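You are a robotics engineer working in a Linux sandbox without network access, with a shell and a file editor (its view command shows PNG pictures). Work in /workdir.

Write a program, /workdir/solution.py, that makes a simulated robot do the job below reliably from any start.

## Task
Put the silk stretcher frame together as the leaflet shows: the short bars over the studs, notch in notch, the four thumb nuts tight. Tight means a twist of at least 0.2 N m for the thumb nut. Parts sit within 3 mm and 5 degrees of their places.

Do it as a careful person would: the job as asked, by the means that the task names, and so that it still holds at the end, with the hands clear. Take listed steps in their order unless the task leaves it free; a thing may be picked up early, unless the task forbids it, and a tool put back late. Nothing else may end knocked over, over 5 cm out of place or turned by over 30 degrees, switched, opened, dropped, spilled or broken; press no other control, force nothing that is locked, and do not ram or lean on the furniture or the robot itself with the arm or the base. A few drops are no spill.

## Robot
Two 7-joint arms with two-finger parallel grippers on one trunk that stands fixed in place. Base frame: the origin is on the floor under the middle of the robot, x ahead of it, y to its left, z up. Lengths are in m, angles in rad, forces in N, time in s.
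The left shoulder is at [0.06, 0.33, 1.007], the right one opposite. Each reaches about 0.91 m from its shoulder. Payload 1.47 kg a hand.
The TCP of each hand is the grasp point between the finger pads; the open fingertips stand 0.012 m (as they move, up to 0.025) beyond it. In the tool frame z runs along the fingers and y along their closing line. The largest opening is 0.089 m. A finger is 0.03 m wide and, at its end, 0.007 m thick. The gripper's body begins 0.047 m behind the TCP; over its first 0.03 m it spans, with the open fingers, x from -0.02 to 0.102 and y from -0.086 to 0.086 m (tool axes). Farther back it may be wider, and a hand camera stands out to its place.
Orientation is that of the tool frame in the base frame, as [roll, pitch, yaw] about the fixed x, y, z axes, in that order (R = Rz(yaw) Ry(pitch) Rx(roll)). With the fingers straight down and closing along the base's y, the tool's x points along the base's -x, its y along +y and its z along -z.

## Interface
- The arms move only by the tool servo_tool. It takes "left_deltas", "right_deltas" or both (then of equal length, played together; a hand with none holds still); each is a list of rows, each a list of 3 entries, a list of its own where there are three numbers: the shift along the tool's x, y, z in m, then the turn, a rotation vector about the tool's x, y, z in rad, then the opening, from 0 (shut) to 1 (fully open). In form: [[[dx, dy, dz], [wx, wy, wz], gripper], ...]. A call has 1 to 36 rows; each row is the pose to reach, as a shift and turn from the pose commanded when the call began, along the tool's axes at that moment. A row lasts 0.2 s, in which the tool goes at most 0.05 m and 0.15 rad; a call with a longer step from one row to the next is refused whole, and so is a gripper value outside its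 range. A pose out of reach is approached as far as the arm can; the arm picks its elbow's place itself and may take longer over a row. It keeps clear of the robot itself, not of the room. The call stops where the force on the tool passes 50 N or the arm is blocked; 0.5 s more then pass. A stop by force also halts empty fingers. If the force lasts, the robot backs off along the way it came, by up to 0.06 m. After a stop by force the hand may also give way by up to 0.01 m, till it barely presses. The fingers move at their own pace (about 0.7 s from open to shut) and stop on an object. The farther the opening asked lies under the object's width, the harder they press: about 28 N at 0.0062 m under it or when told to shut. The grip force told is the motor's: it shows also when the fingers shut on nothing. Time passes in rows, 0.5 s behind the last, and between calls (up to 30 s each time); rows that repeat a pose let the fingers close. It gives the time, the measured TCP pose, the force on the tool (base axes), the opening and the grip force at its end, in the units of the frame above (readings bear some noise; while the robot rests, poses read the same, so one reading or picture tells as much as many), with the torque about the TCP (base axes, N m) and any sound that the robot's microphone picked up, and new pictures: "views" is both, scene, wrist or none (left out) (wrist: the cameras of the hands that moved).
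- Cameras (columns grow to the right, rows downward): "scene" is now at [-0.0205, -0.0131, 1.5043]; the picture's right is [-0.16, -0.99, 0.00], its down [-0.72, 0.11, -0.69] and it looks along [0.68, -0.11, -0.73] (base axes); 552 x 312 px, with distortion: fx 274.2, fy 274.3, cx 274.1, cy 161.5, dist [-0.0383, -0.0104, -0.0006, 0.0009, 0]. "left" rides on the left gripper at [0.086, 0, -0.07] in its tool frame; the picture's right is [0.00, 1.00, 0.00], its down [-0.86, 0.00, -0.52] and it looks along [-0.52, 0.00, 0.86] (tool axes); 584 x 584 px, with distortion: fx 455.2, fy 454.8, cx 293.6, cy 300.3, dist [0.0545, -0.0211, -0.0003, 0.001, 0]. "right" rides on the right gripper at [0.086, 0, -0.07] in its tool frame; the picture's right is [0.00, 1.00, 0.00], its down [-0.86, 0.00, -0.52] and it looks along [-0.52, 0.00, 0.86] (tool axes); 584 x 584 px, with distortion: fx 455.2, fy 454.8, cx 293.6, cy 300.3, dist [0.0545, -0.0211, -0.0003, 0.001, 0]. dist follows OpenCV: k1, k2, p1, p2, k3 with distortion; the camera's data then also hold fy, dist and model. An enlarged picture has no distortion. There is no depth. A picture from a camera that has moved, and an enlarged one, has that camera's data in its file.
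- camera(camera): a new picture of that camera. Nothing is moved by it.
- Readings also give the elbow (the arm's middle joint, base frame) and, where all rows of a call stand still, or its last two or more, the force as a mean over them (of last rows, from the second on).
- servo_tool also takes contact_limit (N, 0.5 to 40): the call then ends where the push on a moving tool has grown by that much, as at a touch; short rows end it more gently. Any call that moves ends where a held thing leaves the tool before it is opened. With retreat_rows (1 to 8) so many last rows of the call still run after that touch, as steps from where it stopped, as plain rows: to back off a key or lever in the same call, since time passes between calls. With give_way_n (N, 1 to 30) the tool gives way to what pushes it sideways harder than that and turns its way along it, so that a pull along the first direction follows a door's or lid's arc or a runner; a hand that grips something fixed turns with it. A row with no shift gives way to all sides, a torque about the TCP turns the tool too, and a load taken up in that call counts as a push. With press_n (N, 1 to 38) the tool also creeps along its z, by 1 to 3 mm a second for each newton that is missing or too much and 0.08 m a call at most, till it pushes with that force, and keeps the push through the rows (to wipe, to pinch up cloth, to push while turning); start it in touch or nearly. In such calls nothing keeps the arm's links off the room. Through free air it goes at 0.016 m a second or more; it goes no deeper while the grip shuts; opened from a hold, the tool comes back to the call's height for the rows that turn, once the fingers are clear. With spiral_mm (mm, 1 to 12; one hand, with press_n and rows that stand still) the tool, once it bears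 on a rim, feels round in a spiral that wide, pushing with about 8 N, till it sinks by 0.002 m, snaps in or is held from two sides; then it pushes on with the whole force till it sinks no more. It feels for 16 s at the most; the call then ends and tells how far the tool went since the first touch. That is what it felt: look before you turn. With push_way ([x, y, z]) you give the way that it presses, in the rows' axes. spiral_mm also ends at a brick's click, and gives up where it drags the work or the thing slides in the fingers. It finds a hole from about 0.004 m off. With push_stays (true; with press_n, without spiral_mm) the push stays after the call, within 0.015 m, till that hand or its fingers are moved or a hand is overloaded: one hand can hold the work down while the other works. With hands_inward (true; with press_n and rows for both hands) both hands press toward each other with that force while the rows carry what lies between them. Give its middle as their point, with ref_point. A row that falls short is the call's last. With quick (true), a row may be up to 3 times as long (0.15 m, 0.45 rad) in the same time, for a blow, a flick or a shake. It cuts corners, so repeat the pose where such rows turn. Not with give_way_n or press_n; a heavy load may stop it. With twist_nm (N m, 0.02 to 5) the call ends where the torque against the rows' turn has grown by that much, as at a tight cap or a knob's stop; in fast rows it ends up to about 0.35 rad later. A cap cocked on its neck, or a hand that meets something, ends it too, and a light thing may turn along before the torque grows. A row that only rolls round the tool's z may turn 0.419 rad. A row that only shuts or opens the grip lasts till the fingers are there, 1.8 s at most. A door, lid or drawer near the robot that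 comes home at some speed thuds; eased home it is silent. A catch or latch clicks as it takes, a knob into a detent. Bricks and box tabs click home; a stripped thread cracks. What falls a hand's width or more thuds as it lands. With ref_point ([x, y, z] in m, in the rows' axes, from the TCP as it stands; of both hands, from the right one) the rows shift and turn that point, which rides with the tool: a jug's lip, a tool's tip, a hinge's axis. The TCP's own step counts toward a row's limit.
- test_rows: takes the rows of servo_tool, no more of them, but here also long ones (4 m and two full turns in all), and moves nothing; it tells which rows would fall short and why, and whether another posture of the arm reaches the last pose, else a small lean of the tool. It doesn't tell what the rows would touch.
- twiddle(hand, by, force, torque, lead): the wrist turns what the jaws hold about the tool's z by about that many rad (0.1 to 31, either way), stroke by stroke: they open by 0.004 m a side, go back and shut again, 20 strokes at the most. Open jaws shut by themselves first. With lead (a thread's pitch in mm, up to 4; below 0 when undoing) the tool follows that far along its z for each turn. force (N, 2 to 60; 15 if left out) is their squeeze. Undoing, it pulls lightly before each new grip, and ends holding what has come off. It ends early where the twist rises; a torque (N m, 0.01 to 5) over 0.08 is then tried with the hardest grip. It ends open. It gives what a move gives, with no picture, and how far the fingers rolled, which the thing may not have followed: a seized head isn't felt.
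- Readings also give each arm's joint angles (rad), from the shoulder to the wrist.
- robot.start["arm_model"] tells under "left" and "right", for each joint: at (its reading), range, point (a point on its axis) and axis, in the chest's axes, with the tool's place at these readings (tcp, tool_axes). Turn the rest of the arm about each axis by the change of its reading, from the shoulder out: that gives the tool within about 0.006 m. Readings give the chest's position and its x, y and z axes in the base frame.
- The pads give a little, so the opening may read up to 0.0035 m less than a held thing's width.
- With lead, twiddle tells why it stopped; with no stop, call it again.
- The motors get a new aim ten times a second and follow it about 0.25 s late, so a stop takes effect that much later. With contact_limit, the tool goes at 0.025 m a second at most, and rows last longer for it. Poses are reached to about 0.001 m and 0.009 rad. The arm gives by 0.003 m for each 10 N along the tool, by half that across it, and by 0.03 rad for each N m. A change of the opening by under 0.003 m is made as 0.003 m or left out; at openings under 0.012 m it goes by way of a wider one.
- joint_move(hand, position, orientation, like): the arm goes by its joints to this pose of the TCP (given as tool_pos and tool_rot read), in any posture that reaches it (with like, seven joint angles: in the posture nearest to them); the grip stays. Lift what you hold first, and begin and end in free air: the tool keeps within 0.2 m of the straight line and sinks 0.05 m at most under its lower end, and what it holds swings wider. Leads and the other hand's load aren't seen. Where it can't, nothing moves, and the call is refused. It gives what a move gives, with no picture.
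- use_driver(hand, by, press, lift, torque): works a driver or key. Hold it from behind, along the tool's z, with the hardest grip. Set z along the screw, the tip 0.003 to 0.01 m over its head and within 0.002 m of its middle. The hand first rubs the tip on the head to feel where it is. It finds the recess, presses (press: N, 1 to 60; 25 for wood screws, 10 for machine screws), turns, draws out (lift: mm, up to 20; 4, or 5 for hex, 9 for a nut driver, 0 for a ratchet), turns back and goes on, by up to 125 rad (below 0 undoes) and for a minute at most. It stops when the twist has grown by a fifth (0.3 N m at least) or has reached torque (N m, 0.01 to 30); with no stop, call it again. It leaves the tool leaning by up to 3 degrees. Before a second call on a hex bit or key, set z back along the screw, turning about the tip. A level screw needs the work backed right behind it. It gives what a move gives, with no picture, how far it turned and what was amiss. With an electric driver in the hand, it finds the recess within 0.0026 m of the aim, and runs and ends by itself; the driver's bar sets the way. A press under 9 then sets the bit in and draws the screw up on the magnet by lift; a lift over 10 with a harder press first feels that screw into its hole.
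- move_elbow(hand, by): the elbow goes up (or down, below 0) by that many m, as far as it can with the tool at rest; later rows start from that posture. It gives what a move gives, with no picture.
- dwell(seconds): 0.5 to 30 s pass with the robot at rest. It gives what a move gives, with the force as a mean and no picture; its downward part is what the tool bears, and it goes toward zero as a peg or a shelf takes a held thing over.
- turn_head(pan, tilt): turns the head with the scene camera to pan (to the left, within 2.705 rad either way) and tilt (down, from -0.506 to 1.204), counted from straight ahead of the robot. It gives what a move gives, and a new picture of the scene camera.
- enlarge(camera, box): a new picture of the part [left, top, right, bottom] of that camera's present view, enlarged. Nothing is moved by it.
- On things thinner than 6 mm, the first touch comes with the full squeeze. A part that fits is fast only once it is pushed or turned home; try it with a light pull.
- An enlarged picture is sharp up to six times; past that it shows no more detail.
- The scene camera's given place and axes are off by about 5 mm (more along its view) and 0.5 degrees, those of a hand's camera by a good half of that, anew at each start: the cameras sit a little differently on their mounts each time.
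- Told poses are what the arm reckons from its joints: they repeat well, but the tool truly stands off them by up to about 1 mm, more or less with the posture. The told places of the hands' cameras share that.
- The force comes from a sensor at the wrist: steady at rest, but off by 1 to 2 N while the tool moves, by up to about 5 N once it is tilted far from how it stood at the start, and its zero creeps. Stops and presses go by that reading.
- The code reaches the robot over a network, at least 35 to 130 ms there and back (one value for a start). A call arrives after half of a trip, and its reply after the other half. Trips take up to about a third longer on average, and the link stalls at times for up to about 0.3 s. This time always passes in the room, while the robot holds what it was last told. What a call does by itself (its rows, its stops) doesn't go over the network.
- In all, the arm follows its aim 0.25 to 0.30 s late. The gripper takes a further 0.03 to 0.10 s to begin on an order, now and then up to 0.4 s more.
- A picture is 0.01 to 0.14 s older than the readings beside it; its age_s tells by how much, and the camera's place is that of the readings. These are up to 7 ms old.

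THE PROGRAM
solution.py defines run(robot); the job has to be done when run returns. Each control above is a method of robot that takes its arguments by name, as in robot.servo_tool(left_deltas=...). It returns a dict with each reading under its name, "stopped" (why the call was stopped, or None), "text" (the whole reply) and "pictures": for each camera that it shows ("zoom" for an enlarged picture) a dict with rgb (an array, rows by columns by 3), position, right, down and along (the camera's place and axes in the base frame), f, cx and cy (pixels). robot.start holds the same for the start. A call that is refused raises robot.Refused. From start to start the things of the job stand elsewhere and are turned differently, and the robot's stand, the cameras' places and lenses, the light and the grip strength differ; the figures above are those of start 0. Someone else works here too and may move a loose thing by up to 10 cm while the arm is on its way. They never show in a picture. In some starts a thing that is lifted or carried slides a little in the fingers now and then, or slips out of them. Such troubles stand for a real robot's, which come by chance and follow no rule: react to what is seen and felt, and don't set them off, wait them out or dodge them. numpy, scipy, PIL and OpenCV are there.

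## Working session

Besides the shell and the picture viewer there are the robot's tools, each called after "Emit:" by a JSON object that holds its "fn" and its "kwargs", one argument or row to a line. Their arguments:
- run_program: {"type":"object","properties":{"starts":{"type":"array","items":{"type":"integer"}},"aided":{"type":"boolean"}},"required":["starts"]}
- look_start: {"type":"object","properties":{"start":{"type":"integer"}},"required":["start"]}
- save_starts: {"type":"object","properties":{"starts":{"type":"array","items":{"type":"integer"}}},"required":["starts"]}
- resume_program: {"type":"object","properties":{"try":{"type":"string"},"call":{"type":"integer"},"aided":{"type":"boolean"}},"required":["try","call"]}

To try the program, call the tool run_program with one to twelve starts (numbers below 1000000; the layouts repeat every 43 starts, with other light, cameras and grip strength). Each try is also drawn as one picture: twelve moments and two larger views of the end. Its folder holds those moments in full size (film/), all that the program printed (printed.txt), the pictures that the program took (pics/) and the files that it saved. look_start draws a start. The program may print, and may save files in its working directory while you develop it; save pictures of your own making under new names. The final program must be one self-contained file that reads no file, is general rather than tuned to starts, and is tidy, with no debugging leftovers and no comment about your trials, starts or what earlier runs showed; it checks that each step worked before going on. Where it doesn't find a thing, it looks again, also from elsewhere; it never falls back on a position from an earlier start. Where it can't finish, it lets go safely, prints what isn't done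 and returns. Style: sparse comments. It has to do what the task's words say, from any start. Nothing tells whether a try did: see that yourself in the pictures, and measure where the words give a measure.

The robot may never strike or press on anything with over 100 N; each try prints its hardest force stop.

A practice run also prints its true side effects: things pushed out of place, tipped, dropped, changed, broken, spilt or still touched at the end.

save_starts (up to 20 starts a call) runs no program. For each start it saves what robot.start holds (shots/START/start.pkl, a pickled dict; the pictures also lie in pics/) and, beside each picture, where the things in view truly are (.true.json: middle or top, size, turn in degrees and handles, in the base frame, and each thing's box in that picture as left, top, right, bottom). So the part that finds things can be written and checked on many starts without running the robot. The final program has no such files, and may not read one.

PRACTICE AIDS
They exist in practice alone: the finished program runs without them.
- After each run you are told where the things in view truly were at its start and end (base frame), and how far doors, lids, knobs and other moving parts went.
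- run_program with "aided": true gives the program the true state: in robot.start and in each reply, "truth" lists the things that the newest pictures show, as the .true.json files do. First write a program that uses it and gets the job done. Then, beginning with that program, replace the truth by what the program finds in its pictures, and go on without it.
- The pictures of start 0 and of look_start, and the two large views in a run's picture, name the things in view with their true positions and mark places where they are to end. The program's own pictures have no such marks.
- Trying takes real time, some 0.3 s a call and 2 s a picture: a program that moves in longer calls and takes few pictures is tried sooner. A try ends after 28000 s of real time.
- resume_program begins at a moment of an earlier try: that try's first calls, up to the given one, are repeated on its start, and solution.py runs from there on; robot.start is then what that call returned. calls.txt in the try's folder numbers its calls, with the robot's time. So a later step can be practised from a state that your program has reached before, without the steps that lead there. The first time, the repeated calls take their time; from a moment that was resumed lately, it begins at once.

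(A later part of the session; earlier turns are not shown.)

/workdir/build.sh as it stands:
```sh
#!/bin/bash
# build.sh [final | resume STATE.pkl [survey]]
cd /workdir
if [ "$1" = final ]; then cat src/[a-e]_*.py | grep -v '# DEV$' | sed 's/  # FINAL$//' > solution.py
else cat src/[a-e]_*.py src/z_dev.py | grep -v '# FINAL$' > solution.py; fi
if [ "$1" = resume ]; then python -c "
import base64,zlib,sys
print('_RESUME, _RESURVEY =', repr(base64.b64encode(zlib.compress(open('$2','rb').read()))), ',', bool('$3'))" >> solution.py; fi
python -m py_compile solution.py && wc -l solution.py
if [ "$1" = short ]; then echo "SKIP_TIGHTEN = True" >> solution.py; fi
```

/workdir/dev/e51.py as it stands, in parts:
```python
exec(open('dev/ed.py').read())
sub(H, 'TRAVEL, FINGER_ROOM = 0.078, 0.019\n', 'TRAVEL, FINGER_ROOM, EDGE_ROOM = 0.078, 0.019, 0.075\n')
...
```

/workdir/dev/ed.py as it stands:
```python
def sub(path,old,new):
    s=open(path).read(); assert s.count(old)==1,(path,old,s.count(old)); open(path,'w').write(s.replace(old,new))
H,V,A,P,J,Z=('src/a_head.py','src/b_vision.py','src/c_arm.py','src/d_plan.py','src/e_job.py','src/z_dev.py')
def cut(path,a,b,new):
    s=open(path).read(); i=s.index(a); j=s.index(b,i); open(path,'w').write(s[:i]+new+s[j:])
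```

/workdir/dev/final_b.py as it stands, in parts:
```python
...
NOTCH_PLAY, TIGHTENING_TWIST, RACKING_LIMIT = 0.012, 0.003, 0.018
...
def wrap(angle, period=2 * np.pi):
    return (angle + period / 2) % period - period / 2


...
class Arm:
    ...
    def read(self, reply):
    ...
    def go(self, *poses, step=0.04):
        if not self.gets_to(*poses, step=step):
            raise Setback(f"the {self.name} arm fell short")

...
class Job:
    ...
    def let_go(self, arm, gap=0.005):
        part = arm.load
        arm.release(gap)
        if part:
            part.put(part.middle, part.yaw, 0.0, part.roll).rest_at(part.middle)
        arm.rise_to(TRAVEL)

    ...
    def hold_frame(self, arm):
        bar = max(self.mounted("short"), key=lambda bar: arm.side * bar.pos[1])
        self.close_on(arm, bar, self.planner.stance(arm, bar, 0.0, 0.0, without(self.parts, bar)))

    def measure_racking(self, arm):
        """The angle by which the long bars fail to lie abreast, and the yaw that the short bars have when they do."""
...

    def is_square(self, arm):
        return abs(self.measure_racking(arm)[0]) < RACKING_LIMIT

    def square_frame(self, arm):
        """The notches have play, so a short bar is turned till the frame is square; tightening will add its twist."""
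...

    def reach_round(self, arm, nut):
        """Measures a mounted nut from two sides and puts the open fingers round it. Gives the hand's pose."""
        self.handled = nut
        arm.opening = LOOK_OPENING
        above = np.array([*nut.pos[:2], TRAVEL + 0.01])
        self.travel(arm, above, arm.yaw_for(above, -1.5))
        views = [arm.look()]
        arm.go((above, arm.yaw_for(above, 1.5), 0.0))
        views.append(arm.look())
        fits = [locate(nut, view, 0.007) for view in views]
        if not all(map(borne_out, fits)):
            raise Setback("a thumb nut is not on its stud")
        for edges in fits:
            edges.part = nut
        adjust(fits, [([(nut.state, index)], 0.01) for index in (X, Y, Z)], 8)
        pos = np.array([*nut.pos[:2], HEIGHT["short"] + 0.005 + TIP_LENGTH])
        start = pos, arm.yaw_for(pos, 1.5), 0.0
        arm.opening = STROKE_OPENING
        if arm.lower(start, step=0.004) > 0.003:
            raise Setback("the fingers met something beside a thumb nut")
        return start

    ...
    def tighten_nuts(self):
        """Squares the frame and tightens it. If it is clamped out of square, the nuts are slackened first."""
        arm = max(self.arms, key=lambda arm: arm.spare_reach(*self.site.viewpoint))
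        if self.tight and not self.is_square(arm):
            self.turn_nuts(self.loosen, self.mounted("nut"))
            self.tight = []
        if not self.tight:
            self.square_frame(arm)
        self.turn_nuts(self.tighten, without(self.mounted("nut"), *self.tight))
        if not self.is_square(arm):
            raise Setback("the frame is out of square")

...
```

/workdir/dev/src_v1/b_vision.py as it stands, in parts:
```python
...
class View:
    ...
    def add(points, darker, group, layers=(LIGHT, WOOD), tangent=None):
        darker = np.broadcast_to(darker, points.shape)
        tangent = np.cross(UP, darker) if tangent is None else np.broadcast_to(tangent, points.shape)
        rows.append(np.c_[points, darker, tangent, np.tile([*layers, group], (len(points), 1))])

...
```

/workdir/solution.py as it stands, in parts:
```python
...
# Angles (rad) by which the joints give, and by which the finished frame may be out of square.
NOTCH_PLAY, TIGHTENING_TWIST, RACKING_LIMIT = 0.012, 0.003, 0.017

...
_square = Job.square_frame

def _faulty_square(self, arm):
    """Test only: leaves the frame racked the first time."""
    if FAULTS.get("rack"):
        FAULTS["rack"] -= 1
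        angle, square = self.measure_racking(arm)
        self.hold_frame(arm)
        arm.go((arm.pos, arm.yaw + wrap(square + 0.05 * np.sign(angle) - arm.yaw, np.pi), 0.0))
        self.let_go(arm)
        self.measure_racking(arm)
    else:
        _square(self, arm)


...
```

```bash
cd /workdir; mkdir -p dev/src_v9; cp src/* dev/src_v9/; for d in runs/051_*; do echo "== $d rack: $(grep racking $d/notes.txt | awk '{printf "%s(%s) ", $4, substr($5,1,1)}') | elbows: $(grep -c ' elbow ' $d/notes.txt) | low: $(grep LOW $d/notes.txt | tail -1 | cut -c1-70)"; grep -E "STOPPED|SOUND|refused" $d/notes.txt | grep -v "held thing left" | cut -c1-200; grep inward $d/notes.txt | cut -c1-120; done; echo; grep -E "racking|SETBACK|loosened|nut at|strokes|twists|closed .* short" runs/051_start6023/notes.txt | awk '$1>380' | cut -c1-190
```

```text
== runs/051_start5035 rack: -19.6(r) -2.3(r) 5.1(r)  | elbows: 7 | low: 
 237.1 c126 inward short [544.33 131.9    8.66] [-27.72  11.48   0.  ] 0.048 -> 0.075
 266.8 c143 inward nut [ 319.36 -473.44    9.76] [38.89 38.89  0.  ] 0.033 -> 0.072
 308.8 c172 inward nut [ 314.57 -417.27    9.89] [45.  0.  0.] 0.029 -> 0.074
 380.3 c212 inward nut [557.76 -70.95  10.25] [-27.72 -11.48   0.  ] 0.034 -> 0.061
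== runs/051_start5056 rack: 12.2(l) -3.4(l) 4.9(l)  | elbows: 4 | low: 
 236.9 c125 inward nut [594.41 195.99   9.87] [-23.1   -9.57   0.  ] 0.048 -> 0.071
 272.3 c145 inward nut [ 475.8  -421.8     9.82] [ 0. 30.  0.] 0.046 -> 0.075
 341.9 c184 inward nut [ 390.9  -173.4     9.89] [25.  0.  0.] 0.053 -> 0.075
== runs/051_start6023 rack: 8.3(r) 6.7(r) 4.1(r) 2.7(r) 18.7(r) 20.8(r) 24.0(r) 3.7(r) 3.8(r) 0.9(r) 17.0(r) 13.9(r) 13.5(r)  | elbows: 4 | low: 
  83.9 c40 inward nut [ 492.6  -105.53   10.04] [20.  0.  0.] 0.055 -> 0.075
 282.8 c156 inward nut [ 485.35 -329.89    9.98] [ 27.72 -11.48   0.  ] 0.047 -> 0.075
 350.0 c195 inward nut [ 495.32 -231.49    9.76] [20.  0.  0.] 0.057 -> 0.075
== runs/051_start6028 rack: -0.3(r) -2.9(r)  | elbows: 2 | low: 
  79.4 c38 inward nut [ 386.51 -254.54    9.98] [25.  0.  0.] 0.051 -> 0.075
 214.4 c123 inward nut [ 364.46 -432.63   10.06] [50.  0.  0.] 0.026 -> 0.075
 281.6 c161 inward nut [405.   -14.93  10.01] [10.  0.  0.] 0.067 -> 0.075
== runs/051_start6029 rack: 0.2(l) 7.6(l)  | elbows: 4 | low: 
 106.4 c54 inward long [ 330.64 -112.83    8.95] [35.  0.  0.] 0.043 -> 0.075
 241.2 c120 inward long [329.65  72.5    8.81] [35.  0.  0.] 0.042 -> 0.075
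 389.0 c203 inward nut [ 454.49 -420.13   10.05] [ 0. 25.  0.] 0.050 -> 0.075
== runs/051_start6030 rack: 4.4(r) 3.7(r) -6.4(r) 2.0(r)  | elbows: 3 | low: 
 270.7 c148 inward nut [340.66 174.13  10.07] [20.  0.  0.] 0.055 -> 0.075
 473.1 c252 inward nut [ 630.87 -409.95    9.85] [-55.   0.   0.] 0.025 -> 0.055
== runs/051_start6032 rack: 15.4(l) 0.9(l) -1.2(l)  | elbows: 9 | low: 
 221.3 c110 inward long [ 530.18 -153.72    8.86] [-10.   0.   0.] 0.064 -> 0.074
 435.1 c228 inward nut [ 339.12 -275.56   10.04] [25.  0.  0.] 0.053 -> 0.075
 499.8 c266 inward nut [ 350.68 -463.65   10.09] [21.21 21.21  0.  ] 0.054 -> 0.075
 539.9 c289 inward nut [ 315.79 -212.97    9.67] [45.  0.  0.] 0.030 -> 0.075
== runs/051_start6034 rack: 24.2(r) -5.5(r) 6.3(r)  | elbows: 3 | low: 
 218.5 c115 inward short [ 514.32 -501.7     8.84] [24.75 24.75  0.  ] 0.042 -> 0.075
 275.8 c151 inward nut [ 370.29 -496.67   10.07] [46.19 19.13  0.  ] 0.031 -> 0.075
 340.7 c190 inward nut [586.38 148.75  10.15] [-20.   0.   0.] 0.056 -> 0.075
== runs/051_start6037 rack: -42.8(r) 4.7(r) -8.4(r) -3.9(r)  | elbows: 4 | low:  383.8 c212 LOW right [0.3211, -0.3771, 1.1431] [-0.072, 0.946, -0.572
 245.7 c125 inward short [ 529.21 -475.21    9.1 ] [ 0. 15.  0.] 0.062 -> 0.075
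 388.6 c215 inward nut [ 720.59 -520.02    9.94] [-35.   0.   0.] 0.031 -> 0.050
== runs/051_start6040 rack: -0.2(r) 1.8(r)  | elbows: 4 | low: 
  84.9 c39 inward nut [349.12 -17.11   9.99] [15.  0.  0.] 0.061 -> 0.075
 274.5 c153 inward nut [ 523.08 -360.69    9.88] [ 0. 15.  0.] 0.059 -> 0.074
== runs/051_start6054 rack: -24.4(r) -7.6(r) -4.1(r)  | elbows: 4 | low: 
  95.5 c44 inward short [631.57 -89.14   8.89] [-13.86   5.74   0.  ] 0.060 -> 0.074
 268.3 c143 inward nut [ 646.61 -327.95   10.15] [-27.72  11.48   0.  ] 0.047 -> 0.075
 362.5 c197 inward nut [ 765.05 -529.84    9.85] [-13.86  -5.74   0.  ] 0.022 -> 0.032
== runs/051_start6061 rack: 10.3(r) -1.3(r) 1.3(r)  | elbows: 3 | low: 
  85.0 c40 inward nut [340.59 -37.01  10.01] [20.  0.  0.] 0.055 -> 0.075
 263.4 c132 inward long [ 550.81 -123.23    8.96] [-35.   0.   0.] 0.042 -> 0.075
 293.7 c152 inward short [320.03 120.65   9.33] [25.  0.  0.] 0.032 -> 0.057
 354.1 c188 inward nut [ 329.33 -392.34    9.98] [35.  0.  0.] 0.041 -> 0.075

 449.6 c249 racking 8.3 right
 457.0 c254 closed right short w 27.9 24.2 [ 0.24 -0.14  0.44] [ 0.48  0.31 -0.1   1.76  0.04  1.07  0.36]
 464.5 c260 racking 6.7 right
 472.0 c265 closed right short w 27.9 24.2 [ 0.26 -0.26  0.05] [ 0.47  0.31 -0.09  1.76  0.03  1.08  0.36]
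 478.9 c271 racking 4.1 right
 486.2 c276 closed right short w 27.9 23.5 [ 0.07  0.32 -0.24] [ 0.46  0.31 -0.07  1.76  0.02  1.07  0.38]
 493.0 c282 racking 2.7 right
 500.3 c287 closed right short w 27.9 24.0 [-0.02 -0.09  0.15] [ 0.52  0.31 -0.14  1.76  0.05  1.08  0.36]
 510.1 c292 nut at [505.73 112.77  23.57] ['0.69/1.00', '1.00/1.00']
 523.2 c294 strokes [-0.05  0.36  0.57] wrist 1.50 [ 0.11  0.04 -0.01] [0.3, -0.7, -0.5] None
 534.0 c295 strokes [-0.15 -0.14  0.67] wrist 1.50 [ 0.09  0.05 -0.02] [0.3, -0.6, -0.4] None
 544.9 c296 strokes [-0.25 -0.04  0.57] wrist 1.50 [ 0.09  0.01 -0.02] [0.1, -0.6, -0.3] None
 555.5 c297 strokes [-0.25 -0.04  0.57] wrist 1.50 [ 0.11  0.05 -0.01] [0.3, -0.7, -0.4] None
 566.1 c298 strokes [-0.35 -0.34  0.77] wrist 1.50 [ 0.09  0.04 -0.02] [0.3, -0.6, -0.3] None
 576.3 c299 strokes [-0.25 -0.04  0.57] wrist 1.50 [ 0.1   0.07 -0.01] [0.4, -0.7, -0.3] None
 578.0 c300 strokes [-0.15 -0.14  0.67] wrist 1.01 [ 0.13  0.01 -0.08] [-0.4, -0.8, -0.2] stopped in row 4 (left hand): the torque grew by the amount asked; the commanded pose is now the mea
 596.2 c321 twists [ 0.21  0.2   0.18  0.18  0.15  0.14  0.1   0.1   0.08  0.05  0.03  0.01  0.   -0.02 -0.06 -0.04  0.14  0.31] w 25.2
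 613.9 c331 nut at [635.82 112.94  23.57] ['0.73/1.00', '1.00/1.00']
 627.9 c333 strokes [-0.13 -0.02  0.08] wrist 1.50 [ 0.09  0.03 -0.01] [0.2, -0.5, -0.4] None
 638.2 c334 strokes [-0.13 -0.02 -0.32] wrist 1.50 [ 0.    0.06 -0.01] [0.3, 0.0, -0.3] None
 648.7 c335 strokes [-0.33 -0.22 -0.42] wrist 1.50 [ 0.08  0.06 -0.01] [0.4, -0.5, -0.4] None
 658.5 c336 strokes [ 0.17 -0.22 -0.02] wrist 1.50 [ 0.04  0.09 -0.01] [0.6, -0.3, 0.0] None
 668.4 c337 strokes [-0.13 -0.72  0.08] wrist 1.50 [ 0.05  0.03 -0.01] [0.2, -0.4, -0.2] None
 677.1 c338 strokes [ 0.07  0.28 -0.72] wrist -1.40 [ 0.11  0.08 -0.01] [0.5, -0.7, -0.5] stopped in row 28 (left hand): the torque grew by the amount asked; the commanded pose is now the me
 701.1 c362 twists [ 0.22  0.18  0.17  0.15  0.13  0.11  0.11  0.08  0.06  0.03  0.02  0.   -0.01 -0.07 -0.05  0.13  0.21  0.23  0.26  0.32] w 25.2
 720.7 c375 closed left short w 27.9 24.0 [ 0.15 -0.11 -0.11] [ 0.28  0.32  0.14  1.75 -0.05  1.08  0.44]
 730.7 c380 nut at [ 632.33 -115.54   23.75] ['1.00/1.00', '1.00/1.00']
 743.4 c382 strokes [ 0.09 -0.17 -0.35] wrist 1.51 [ 0.02 -0.09 -0.02] [-0.5, -0.1, 0.6] None
 753.8 c383 strokes [-0.61  0.13 -0.25] wrist 1.50 [ 0.01 -0.06 -0.02] [-0.4, 0.0, 0.7] None
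 763.6 c384 strokes [-0.61  0.13 -0.75] wrist 1.51 [-0.03 -0.12 -0.02] [-0.8, 0.4, 0.9] None
 774.2 c385 strokes [-0.41  0.03  0.05] wrist 1.50 [ 0.03 -0.09 -0.01] [-0.6, -0.2, 0.7] None
 784.6 c386 strokes [ 0.39 -0.17  0.05] wrist 1.50 [-0.02 -0.1  -0.02] [-0.7, 0.1, 0.7] None
 795.6 c387 strokes [-0.41  0.73  0.25] wrist 1.50 [ 0.02 -0.11 -0.03] [-0.7, 0.0, 1.0] None
 797.2 c388 strokes [-0.11  0.53 -0.25] wrist 1.07 [ 0.12 -0.15 -0.16] [-0.2, 0.5, 0.6] stopped in row 3 (right hand): the torque grew by the amount asked; the commanded pose is now the meas
 817.7 c412 twists [ 0.2   0.11  0.16  0.11  0.08  0.11  0.07  0.07  0.04 -0.02 -0.01 -0.05 -0.07 -0.08  0.14  0.2   0.16  0.17  0.27  0.28  0.31] w 25.2
 835.4 c422 nut at [ 502.33 -115.63   23.78] ['1.00/1.00', '1.00/1.00']
 848.8 c424 strokes [ 0.68 -0.19  0.45] wrist 1.50 [ 0.03 -0.05 -0.03] [0.0, -0.2, 0.9] None
 858.5 c425 strokes [ 0.28 -0.09  0.05] wrist 1.51 [ 0.08 -0.03 -0.02] [-0.2, -0.5, 0.7] None
 868.8 c426 strokes [-0.82 -0.19 -0.55] wrist 1.51 [ 0.03 -0.07 -0.02] [-0.4, -0.2, 0.5] None
 879.4 c427 strokes [ 0.68 -0.09  0.05] wrist 1.50 [ 0.07 -0.11 -0.02] [-0.7, -0.4, 0.4] None
 889.8 c428 strokes [0.18 0.01 0.25] wrist 1.50 [ 0.08 -0.06 -0.03] [-0.4, -0.5, 0.5] None
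 900.8 c429 strokes [0.38 0.11 0.35] wrist 1.51 [ 0.07 -0.11 -0.03] [-0.7, -0.5, 0.3] None
 902.6 c430 strokes [ 0.38 -0.09 -0.25] wrist 1.22 [ 0.17 -0.19 -0.2 ] [-0.2, 0.0, 0.4] stopped in row 4 (right hand): the torque grew by the amount asked; the commanded pose is now the meas
 915.9 c445 twists [ 0.11  0.08  0.05  0.02  0.   -0.01 -0.05 -0.09  0.02  0.19  0.28  0.3 ] w 24.8
 931.4 c455 racking 18.7 right
 931.4 c455 SETBACK the frame is out of square
 976.8 c473 racking 20.8 right
 983.9 c478 closed right short w 27.9 23.9 [0.11 0.01 0.43] [ 0.21  0.31  0.21  1.76 -0.07  1.07  0.43]
 994.0 c483 nut at [504.88 112.64  18.35] ['0.69/0.90', '1.00/1.00']
1001.7 c485 loosened [0.07 0.   0.  ] None
1017.3 c493 nut at [633.39 113.94  18.04] ['0.73/0.90', '1.00/1.00']
1025.0 c495 loosened [0.07 0.04 0.01] None
1043.0 c506 closed left short w 27.9 23.6 [-0.24  0.01 -0.23] [ 0.7   0.33 -0.35  1.76  0.13  1.08  0.33]
1053.1 c511 nut at [ 632.31 -114.74   18.16] ['1.00/1.00', '1.00/1.00']
1061.2 c513 loosened [ 0.1  -0.17 -0.05] None
1077.7 c522 nut at [ 502.44 -117.01   18.41] ['1.00/1.00', '1.00/1.00']
1085.5 c524 loosened [ 0.12 -0.12 -0.04] None
1099.4 c532 racking 24.0 right
1107.5 c537 closed right short w 27.9 24.3 [-0.23  0.13 -0.16] [-0.11  0.36  0.58  1.76 -0.22  1.09  0.51]
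1115.5 c544 racking 3.7 right
1122.9 c549 closed right short w 27.9 23.6 [ 0.37 -0.03  0.14] [-0.1   0.36  0.58  1.75 -0.22  1.09  0.53]
1129.9 c555 racking 3.8 right
1137.1 c560 closed right short w 27.9 23.9 [ 0.16  0.11 -0.56] [-0.09  0.36  0.56  1.75 -0.22  1.09  0.53]
1144.7 c567 racking 0.9 right
1152.8 c572 closed right short w 27.9 23.7 [ 0.3   0.09 -0.37] [-0.09  0.36  0.56  1.75 -0.21  1.09  0.52]
1166.0 c578 nut at [502.93 112.32  18.44] ['0.71/0.85', '1.00/1.00']
1172.0 c580 strokes [0.15 0.12 0.08] wrist -1.14 [ 0.03  0.   -0.13] [-1.4, 0.1, -0.1] stopped in row 9 (left hand): the torque grew by the amount asked; the commanded pose is now the measur
1192.9 c600 twists [ 0.09  0.03  0.04  0.02  0.   -0.02 -0.06 -0.08  0.1   0.14  0.17  0.19  0.2   0.24  0.29  0.27  0.31] w 25.2
1211.8 c611 nut at [632.8  114.39  18.59] ['0.73/0.85', '1.00/1.00']
1218.0 c613 strokes [ 0.47 -0.05 -0.12] wrist -1.25 [ 0.11 -0.18 -0.13] [-0.8, 0.4, 0.1] stopped in row 9 (left hand): the torque grew by the amount asked; the commanded pose is now the meas
1242.0 c637 twists [ 0.14  0.14  0.12  0.11  0.11  0.08  0.07  0.04  0.    0.   -0.02 -0.06 -0.08  0.14  0.18  0.19  0.22  0.24  0.25  0.28  0.35] w 25.2
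1265.5 c652 closed left short w 27.9 23.8 [0.02 0.12 0.17] [ 0.57  0.3  -0.19  1.77  0.06  1.07  0.37]
1275.6 c657 nut at [ 632.94 -114.08   18.68] ['1.00/1.00', '1.00/1.00']
1281.9 c659 strokes [ 0.17  0.23 -0.57] wrist -1.28 [ 0.05 -0.07 -0.02] [-0.4, -0.3, 0.9] stopped in row 10 (right hand): the torque grew by the amount asked; the commanded pose is now the m
1304.4 c681 twists [ 0.17  0.22  0.21  0.14  0.16  0.13  0.12  0.08  0.08  0.06  0.02  0.02  0.   -0.02 -0.07 -0.15  0.14  0.28  0.32] w 25.2
1322.0 c692 nut at [ 502.93 -116.01   18.59] ['1.00/1.00', '1.00/1.00']
1328.4 c694 strokes [-0.01 -0.23 -0.37] wrist -1.09 [ 0.07 -0.14 -0.01] [-0.8, -0.4, 1.1] stopped in row 10 (right hand): the torque grew by the amount asked; the commanded pose is now the m
1345.6 c710 twists [ 0.14  0.12  0.06  0.05  0.05  0.02  0.01 -0.01 -0.06 -0.07  0.04  0.24  0.32] w 25.2
1361.3 c720 racking 17.0 right
1361.3 c720 SETBACK the frame is out of square
1410.6 c741 racking 13.9 right
1423.0 c747 closed left short w 27.9 24.5 [-0.01  0.39 -0.43] [ 0.07  0.32  0.38  1.77 -0.13  1.07  0.51]
1432.9 c752 nut at [ 502.97 -115.21   18.4 ] ['1.00/1.00', '1.00/1.00']
1437.3 c754 strokes [-0.24 -0.04 -0.27] wrist 1.44 [ 0.19  0.06 -0.07] [-0.1, -0.2, 1.1] stopped in row 3 (right hand): the torque grew by the amount asked; the commanded pose is now the mea
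1449.9 c769 twists [-0.01  0.08  0.11  0.08  0.13  0.11  0.12  0.17  0.21  0.27  0.25  0.32] w 25.2
1464.5 c778 racking 13.5 right
```

```bash
cd /workdir; grep -B7 -A9 "SETBACK" runs/051_start6037/notes.txt | grep -v " pic " | cut -c1-300; echo; grep -B7 "SETBACK a" runs/051_start6032/notes.txt runs/051_start6029/notes.txt -h | grep -v " pic " | cut -c1-200
```

```text
  63.6 c32 site [520. -30.   0.] front 0.390 cost 3.0
  63.6 c32 mark
  63.6 c32 mark
  63.6 c32 take right nut [ 495.34 -134.01    0.  ] -> [ 485. -225.    0.] cost 0.7 shift 0 lean 0.0 space 0.015
  72.1 c34 elbow left 0.249 1.168 -> 1.274 [ 0.86 -1.13 -0.73  2.09 -0.71  1.95  2.36] [-0.15 -0.62 -0.34  2.17 -0.2   1.57  1.73] [0.3  0.52 0.2 ] [ 0.8 -1.4  1.1] False
  77.7 c36 expect nut [-3.41 -7.29  0.    0.    0.    0.  ] 0.00/0.00
  77.7 c36 SETBACK a thumb nut is not where it should be
  80.4 c38 mark
 102.6 c45 twisted left [0.45 0.3  0.25] [ 1.43 -0.57 -0.93  1.75 -0.46  1.74 -2.16] True False
 105.7 c47 untwisted left [0.43 0.3  0.22] [ 0.3  -0.35 -0.17  1.95 -0.06  1.54 -2.54]
--
 402.6 c221 expect nut [  0.23  -0.7   -0.41   0.   -12.92   0.  ] 1.00/1.00
 402.6 c221 expect long [ 1.25  0.53  0.   -1.88  0.    0.  ] 1.00/1.00/1.00/-/1.00/-
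 408.5 c225 press 0.60 [-0.1, -0.1, 0.6]
 408.5 c225 feel nut [0. 0.] [-0.31 -0.33  0.61] [-0.1, -0.1, 0.6]
 413.2 c229 expect nut [-2.28 -4.43  0.    0.    0.    0.  ] 0.15/0.25
 413.2 c229 SETBACK a thumb nut is not where it should be
 415.6 c231 mark
 432.5 c238 elbow right -0.171 1.241 -> 1.277 [ 0.36 -0.8  -0.63  2.15 -0.44  1.67 -1.  ] [-0.27 -0.6  -0.28  2.18 -0.15  1.55 -1.33] [ 0.3  -0.52  0.2 ] [ 0.3  0.3 -0.5] False
 452.3 c247 made out nut [ 449.09 -133.44   24.43    0.      5.08    1.62] 0.005328547993055724 1.0

 284.2 c145 expect long [-0.16  0.11  0.   -0.98  0.    0.  ] 1.00/1.00/1.00/1.00/1.00/1.00
 284.2 c145 expect long [-0.1   0.93  0.    0.21  0.    0.  ] 1.00/1.00/1.00/1.00/1.00/1.00
 284.2 c145 pair 0.89
 284.2 c145 take left short [369.52 -59.27   0.  ] -> [418.77 344.43   0.  ] cost 0.3 shift 0 lean 0.0 space 0.078
 288.5 c147 expect short [ 4.89 -0.91  0.   10.82  0.    0.  ] 0.00/0.02/0.00/1.00/0.00/0.20
 288.5 c147 SETBACK a short bar is not where it should be
--
 182.7 c93 expect long [ 0.41 -0.27  0.    0.45  0.    0.  ] 1.00/1.00/1.00/1.00/1.00/1.00
 182.7 c93 expect long [ 0.04 -0.05  0.    1.37  0.    0.  ] 1.00/1.00/1.00/1.00/1.00/1.00
 182.7 c93 pair 9.61
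 182.7 c93 take left long [356.03 150.16   0.  ] -> [346.45 149.59   0.  ] cost 0.1 shift 0 lean 0.0 space 0.083
 186.8 c95 expect long [  5.91  -7.41   0.   -14.22   0.     0.  ] 0.00/0.20/-/0.30/-/0.00
 186.8 c95 SETBACK a long bar is not where it should be
```

```bash
cd /workdir; cat > dev/e52.py <<'EOF'
exec(open('dev/ed.py').read())
sub(H, 'RACKING_LIMIT = 0.012, 0.003, 0.017', 'RACKING_LIMIT = 0.012, 0.006, 0.017')
cut(J, '    def is_square(self, arm):', '    def reach_round(self, arm, nut):', '''    def square_frame(self, arm, allowance):
        """The notches have play, so a short bar is turned till the frame is square but for what tightening will add."""
        for attempt in range(4):
            angle, square = self.measure_racking(arm)
            error = angle + allowance
            if abs(error) < 0.006:
                return
            self.hold_frame(arm)
            aim = square - allowance - (0.5 * error if attempt else 0.0)
            yaw = arm.yaw + wrap(aim - arm.yaw, np.pi)
            arm.go((arm.pos, yaw - np.copysign(NOTCH_PLAY, error), 0.0))
            arm.go((arm.pos, yaw, 0.0))
            self.let_go(arm)

''')
sub(J, '''        if self.tight and not self.is_square(arm):
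''', '''        angle = self.measure_racking(arm)[0] if self.tight else 0.0
        if abs(angle) > RACKING_LIMIT:
''')
sub(J, '            self.square_frame(arm)\n', '            self.square_frame(arm, TIGHTENING_TWIST + np.clip(angle / 2, -0.01, 0.01))\n')
sub(J, '        if not self.is_square(arm):\n', '        if abs(self.measure_racking(arm)[0]) > RACKING_LIMIT:\n')
sub(Z, 'def _faulty_square(self, arm):', 'def _faulty_square(self, arm, allowance):')
sub(Z, '_square(self, arm)\n', '_square(self, arm, allowance)\n')
EOF
python dev/e52.py; ./build.sh final; grep -nE "note\(|dev_|DEV|SKIP|FORCE_PULL|FINAL|FAULT|open\(|pickle|imwrite|truth|is_square" solution.py; diff dev/final_b.py solution.py; cp solution.py dev/final_c.py; mkdir -p dev/src_v10; cp src/* dev/src_v10/
```

```text
1864 solution.py
30c30
< NOTCH_PLAY, TIGHTENING_TWIST, RACKING_LIMIT = 0.012, 0.003, 0.018
---
> NOTCH_PLAY, TIGHTENING_TWIST, RACKING_LIMIT = 0.012, 0.006, 0.017
34c34
< TRAVEL, FINGER_ROOM = 0.078, 0.019
---
> TRAVEL, FINGER_ROOM, EDGE_ROOM = 0.078, 0.019, 0.075
971c971
<         self.viewpoint = np.array([x - 0.05, y, 0.2]), np.pi, 0.25
---
>         self.viewpoint = np.array([x - 0.05, y, 0.215]), np.pi, 0.4
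1121a1122,1139
>     def safety(self, point):
>         """How far from the bench's edges a part would land that fell here, as far as that matters."""
>         return min(self.board.margin(point[None]), EDGE_ROOM)
> 
>     def way_in(self, arm, parts):
>         """The level shift, clear of everything, that best takes the held part away from the bench's edges."""
>         def leeway(shift):
>             pos = arm.pos + shift
>             return np.minimum(0.008, [clearance(outline + shift[:2], others), self.board.room(pos + HAND @ arm.axes.T),
>                                       arm.spare_reach(pos + 0.05 * UP, arm.yaw, arm.lean)])
> 
>         others, tips = without(parts, arm.load), arm.pos + TIP_LENGTH * arm.axes[:, 2] + FINGERS @ rot_z(arm.yaw).T
>         outline = np.vstack([arm.load.rim(), tips[:, :2]])
>         shifts, least = [np.zeros(3)], leeway(np.zeros(3))
>         for way in ring(1, 16):
>             shifts += itertools.takewhile(lambda shift: (leeway(shift) >= least).all(), np.outer(np.arange(1, 12), 0.005 * way))
>         return max(shifts, key=lambda shift: self.safety(arm.load.middle + shift) - 0.3 * np.linalg.norm(shift))
> 
1191a1210,1212
>     def frame_site(self):
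>         return Site(*np.mean([bar.pos[:2] for bar in self.of("long")], axis=0))
> 
1211,1212c1232,1235
<         """Moves the hand over the parts, drawn back from the leaflet while it turns or goes far."""
<         def drawn_back(point):
---
>         """Moves the hand over the parts. While it turns or goes far it keeps off the leaflet, and a load off the edge."""
>         def on_track(point):
>             inner = np.maximum(point, [self.board.front + 0.1, -np.inf, -np.inf])
>             point = inner if arm.load and arm.spare_reach(inner) > 0.02 else point
1222c1245
<                 arm.gets_to((drawn_back(arm.pos), arm.yaw, arm.lean), (start, arm.yaw, 0.0), step=step)
---
>                 arm.gets_to((on_track(arm.pos), arm.yaw, arm.lean), (start, arm.yaw, 0.0), step=step)
1227c1250
<                 poses = [(drawn_back(arm.pos), arm.yaw, arm.lean), (drawn_back(pos), yaw, lean)] + poses
---
>                 poses = [(on_track(arm.pos), arm.yaw, arm.lean), (on_track(pos), yaw, lean)] + poses
1415a1439,1446
>     def lift(self, arm):
>         """A part that lies near an edge is brought in from it before it goes up."""
>         height, shift = max(TRAVEL, arm.pos[2] + 0.047), self.planner.way_in(arm, self.parts)
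>         if np.linalg.norm(shift) > 0.007 and not arm.load.is_perched():
>             low = arm.pos + 0.004 * UP
>             arm.go((low, arm.yaw, arm.lean), (low + shift, arm.yaw, arm.lean), step=0.01)
>         arm.rise_to(height)
> 
1419c1450
<         arm.rise_to(max(TRAVEL, arm.pos[2] + 0.047))
---
>         self.lift(arm)
1630c1661,1662
<         view = self.carry(arm, plan.target, arm.yaw_for(stud, 1.5), 0.04)
---
>         yaw = max((arm.yaw_for(stud, wrist) for wrist in (1.5, 2.3)), key=lambda yaw: self.planner.safety(stud + 0.04 * heading(yaw)))
>         view = self.carry(arm, plan.target, yaw, 0.04)
1649c1681,1684
<         self.inspect(arm, self.of("long") + self.mounted("short"))
---
>         view = self.inspect(arm, self.of("long") + self.mounted("short"))
>         for bar in self.of("long"):
>             if not view.sees(np.array([bar.point(way * 0.156, 0.0, HEIGHT["long"]) for way in (1, -1)])).any():
>                 raise Setback("the ends of a long bar are out of sight")
1656,1660c1691,1692
<     def is_square(self, arm):
<         return abs(self.measure_racking(arm)[0]) < RACKING_LIMIT
< 
<     def square_frame(self, arm):
<         """The notches have play, so a short bar is turned till the frame is square; tightening will add its twist."""
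---
>     def square_frame(self, arm, allowance):
>         """The notches have play, so a short bar is turned till the frame is square but for what tightening will add."""
1663c1695
<             error = angle + TIGHTENING_TWIST
---
>             error = angle + allowance
1667c1699
<             aim = square - TIGHTENING_TWIST - (0.5 * error if attempt else 0.0)
---
>             aim = square - allowance - (0.5 * error if attempt else 0.0)
1742a1775
>         self.site = self.frame_site()
1744c1777,1778
<         if self.tight and not self.is_square(arm):
---
>         angle = self.measure_racking(arm)[0] if self.tight else 0.0
>         if abs(angle) > RACKING_LIMIT:
1748c1782
<             self.square_frame(arm)
---
>             self.square_frame(arm, TIGHTENING_TWIST + np.clip(angle / 2, -0.01, 0.01))
1750c1784
<         if not self.is_square(arm):
---
>         if abs(self.measure_racking(arm)[0]) > RACKING_LIMIT:
1758c1792
<             self.site = Site(*np.mean([bar.pos[:2] for bar in self.of("long")], axis=0))
---
>             self.site = self.frame_site()
```

```bash
cd /workdir; ls; cmp solution.py dev/final_c.py && echo same; wc -l solution.py; python -c "import ast;ast.parse(open('solution.py').read())"; cat dev/t21.py
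```

```text
__pycache__
build.sh
dev
pics
runs
shots
solution.py
src
start0
same
1864 solution.py
import numpy as np
ends = {
1000: ([(442,-168),(572,-170)], [(508,-54),(507,-284)], [(573,-55),(442,-283),(443,-53),(572,-285)]),
1003: ([(406,-130),(536,-132)], [(472,-16),(469,-246)], [(537,-17),(534,-247),(407,-15),(405,-245)]),
1007: ([(504,-17),(634,-19)], [(569,97),(569,-133)], [(504,-132),(505,98),(634,96),(634,-134)]),
1010: ([(586,-51),(455,-49)], [(520,-165),(521,65)], [(455,-164),(585,-166),(586,64),(456,66)]),
1014: ([(384,181),(514,178)], [(451,294),(448,64)], [(386,296),(513,63),(516,293),(383,66)]),
1017: ([(624,29),(493,32)], [(560,145),(557,-84)], [(495,147),(492,-83),(625,144),(622,-86)]),
1021: ([(333,213),(463,212)], [(399,327),(398,97)], [(334,328),(463,97),(464,327),(333,98)]),
1024: ([(406,-206),(536,-208)], [(472,-92),(470,-322)], [(537,-93),(535,-323),(404,-321),(408,-91)]),
1028: ([(582,-100),(452,-99)], [(517,15),(517,-214)], [(582,15),(582,-215),(452,16),(452,-214)]),
1031: ([(503,-59),(633,-62)], [(569,54),(566,-175)], [(634,53),(504,56),(501,-174),(631,-177)]),
1035: ([(633,-1),(503,0)], [(569,114),(567,-116)], [(502,-115),(504,115),(634,114),(632,-116)]),
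1038: ([(483,176),(353,177)], [(420,291),(417,62)], [(355,292),(485,291),(482,61),(352,62)]),
}
ideal = np.array([(-65,0),(65,0),(0,115),(0,-115),(65,115),(65,-115),(-65,115),(-65,-115)], float)
for s, (l, sh, n) in ends.items():
    l, sh, n = (np.array(a, float) for a in (l, sh, n))
    worst = 0
    for bar in l:
        mine = n[np.argsort(abs(n[:, 0] - bar[0]))[:2]]
        mine = mine[np.argsort(mine[:, 1])]
        v = (mine[1] - mine[0]) / np.linalg.norm(mine[1] - mine[0])
        R = np.array([[v[1], -v[0]], v])
        local = (np.vstack([l, sh, n]) - bar) @ R.T
        local[:, 0] -= 65 * np.sign(local[:, 0].mean())
        worst = max(worst, np.linalg.norm(local[:, None] - ideal, axis=-1).min(1).max())
    print(s, f"worst offset from an ideal frame on either long bar: {worst:.1f} mm")
```

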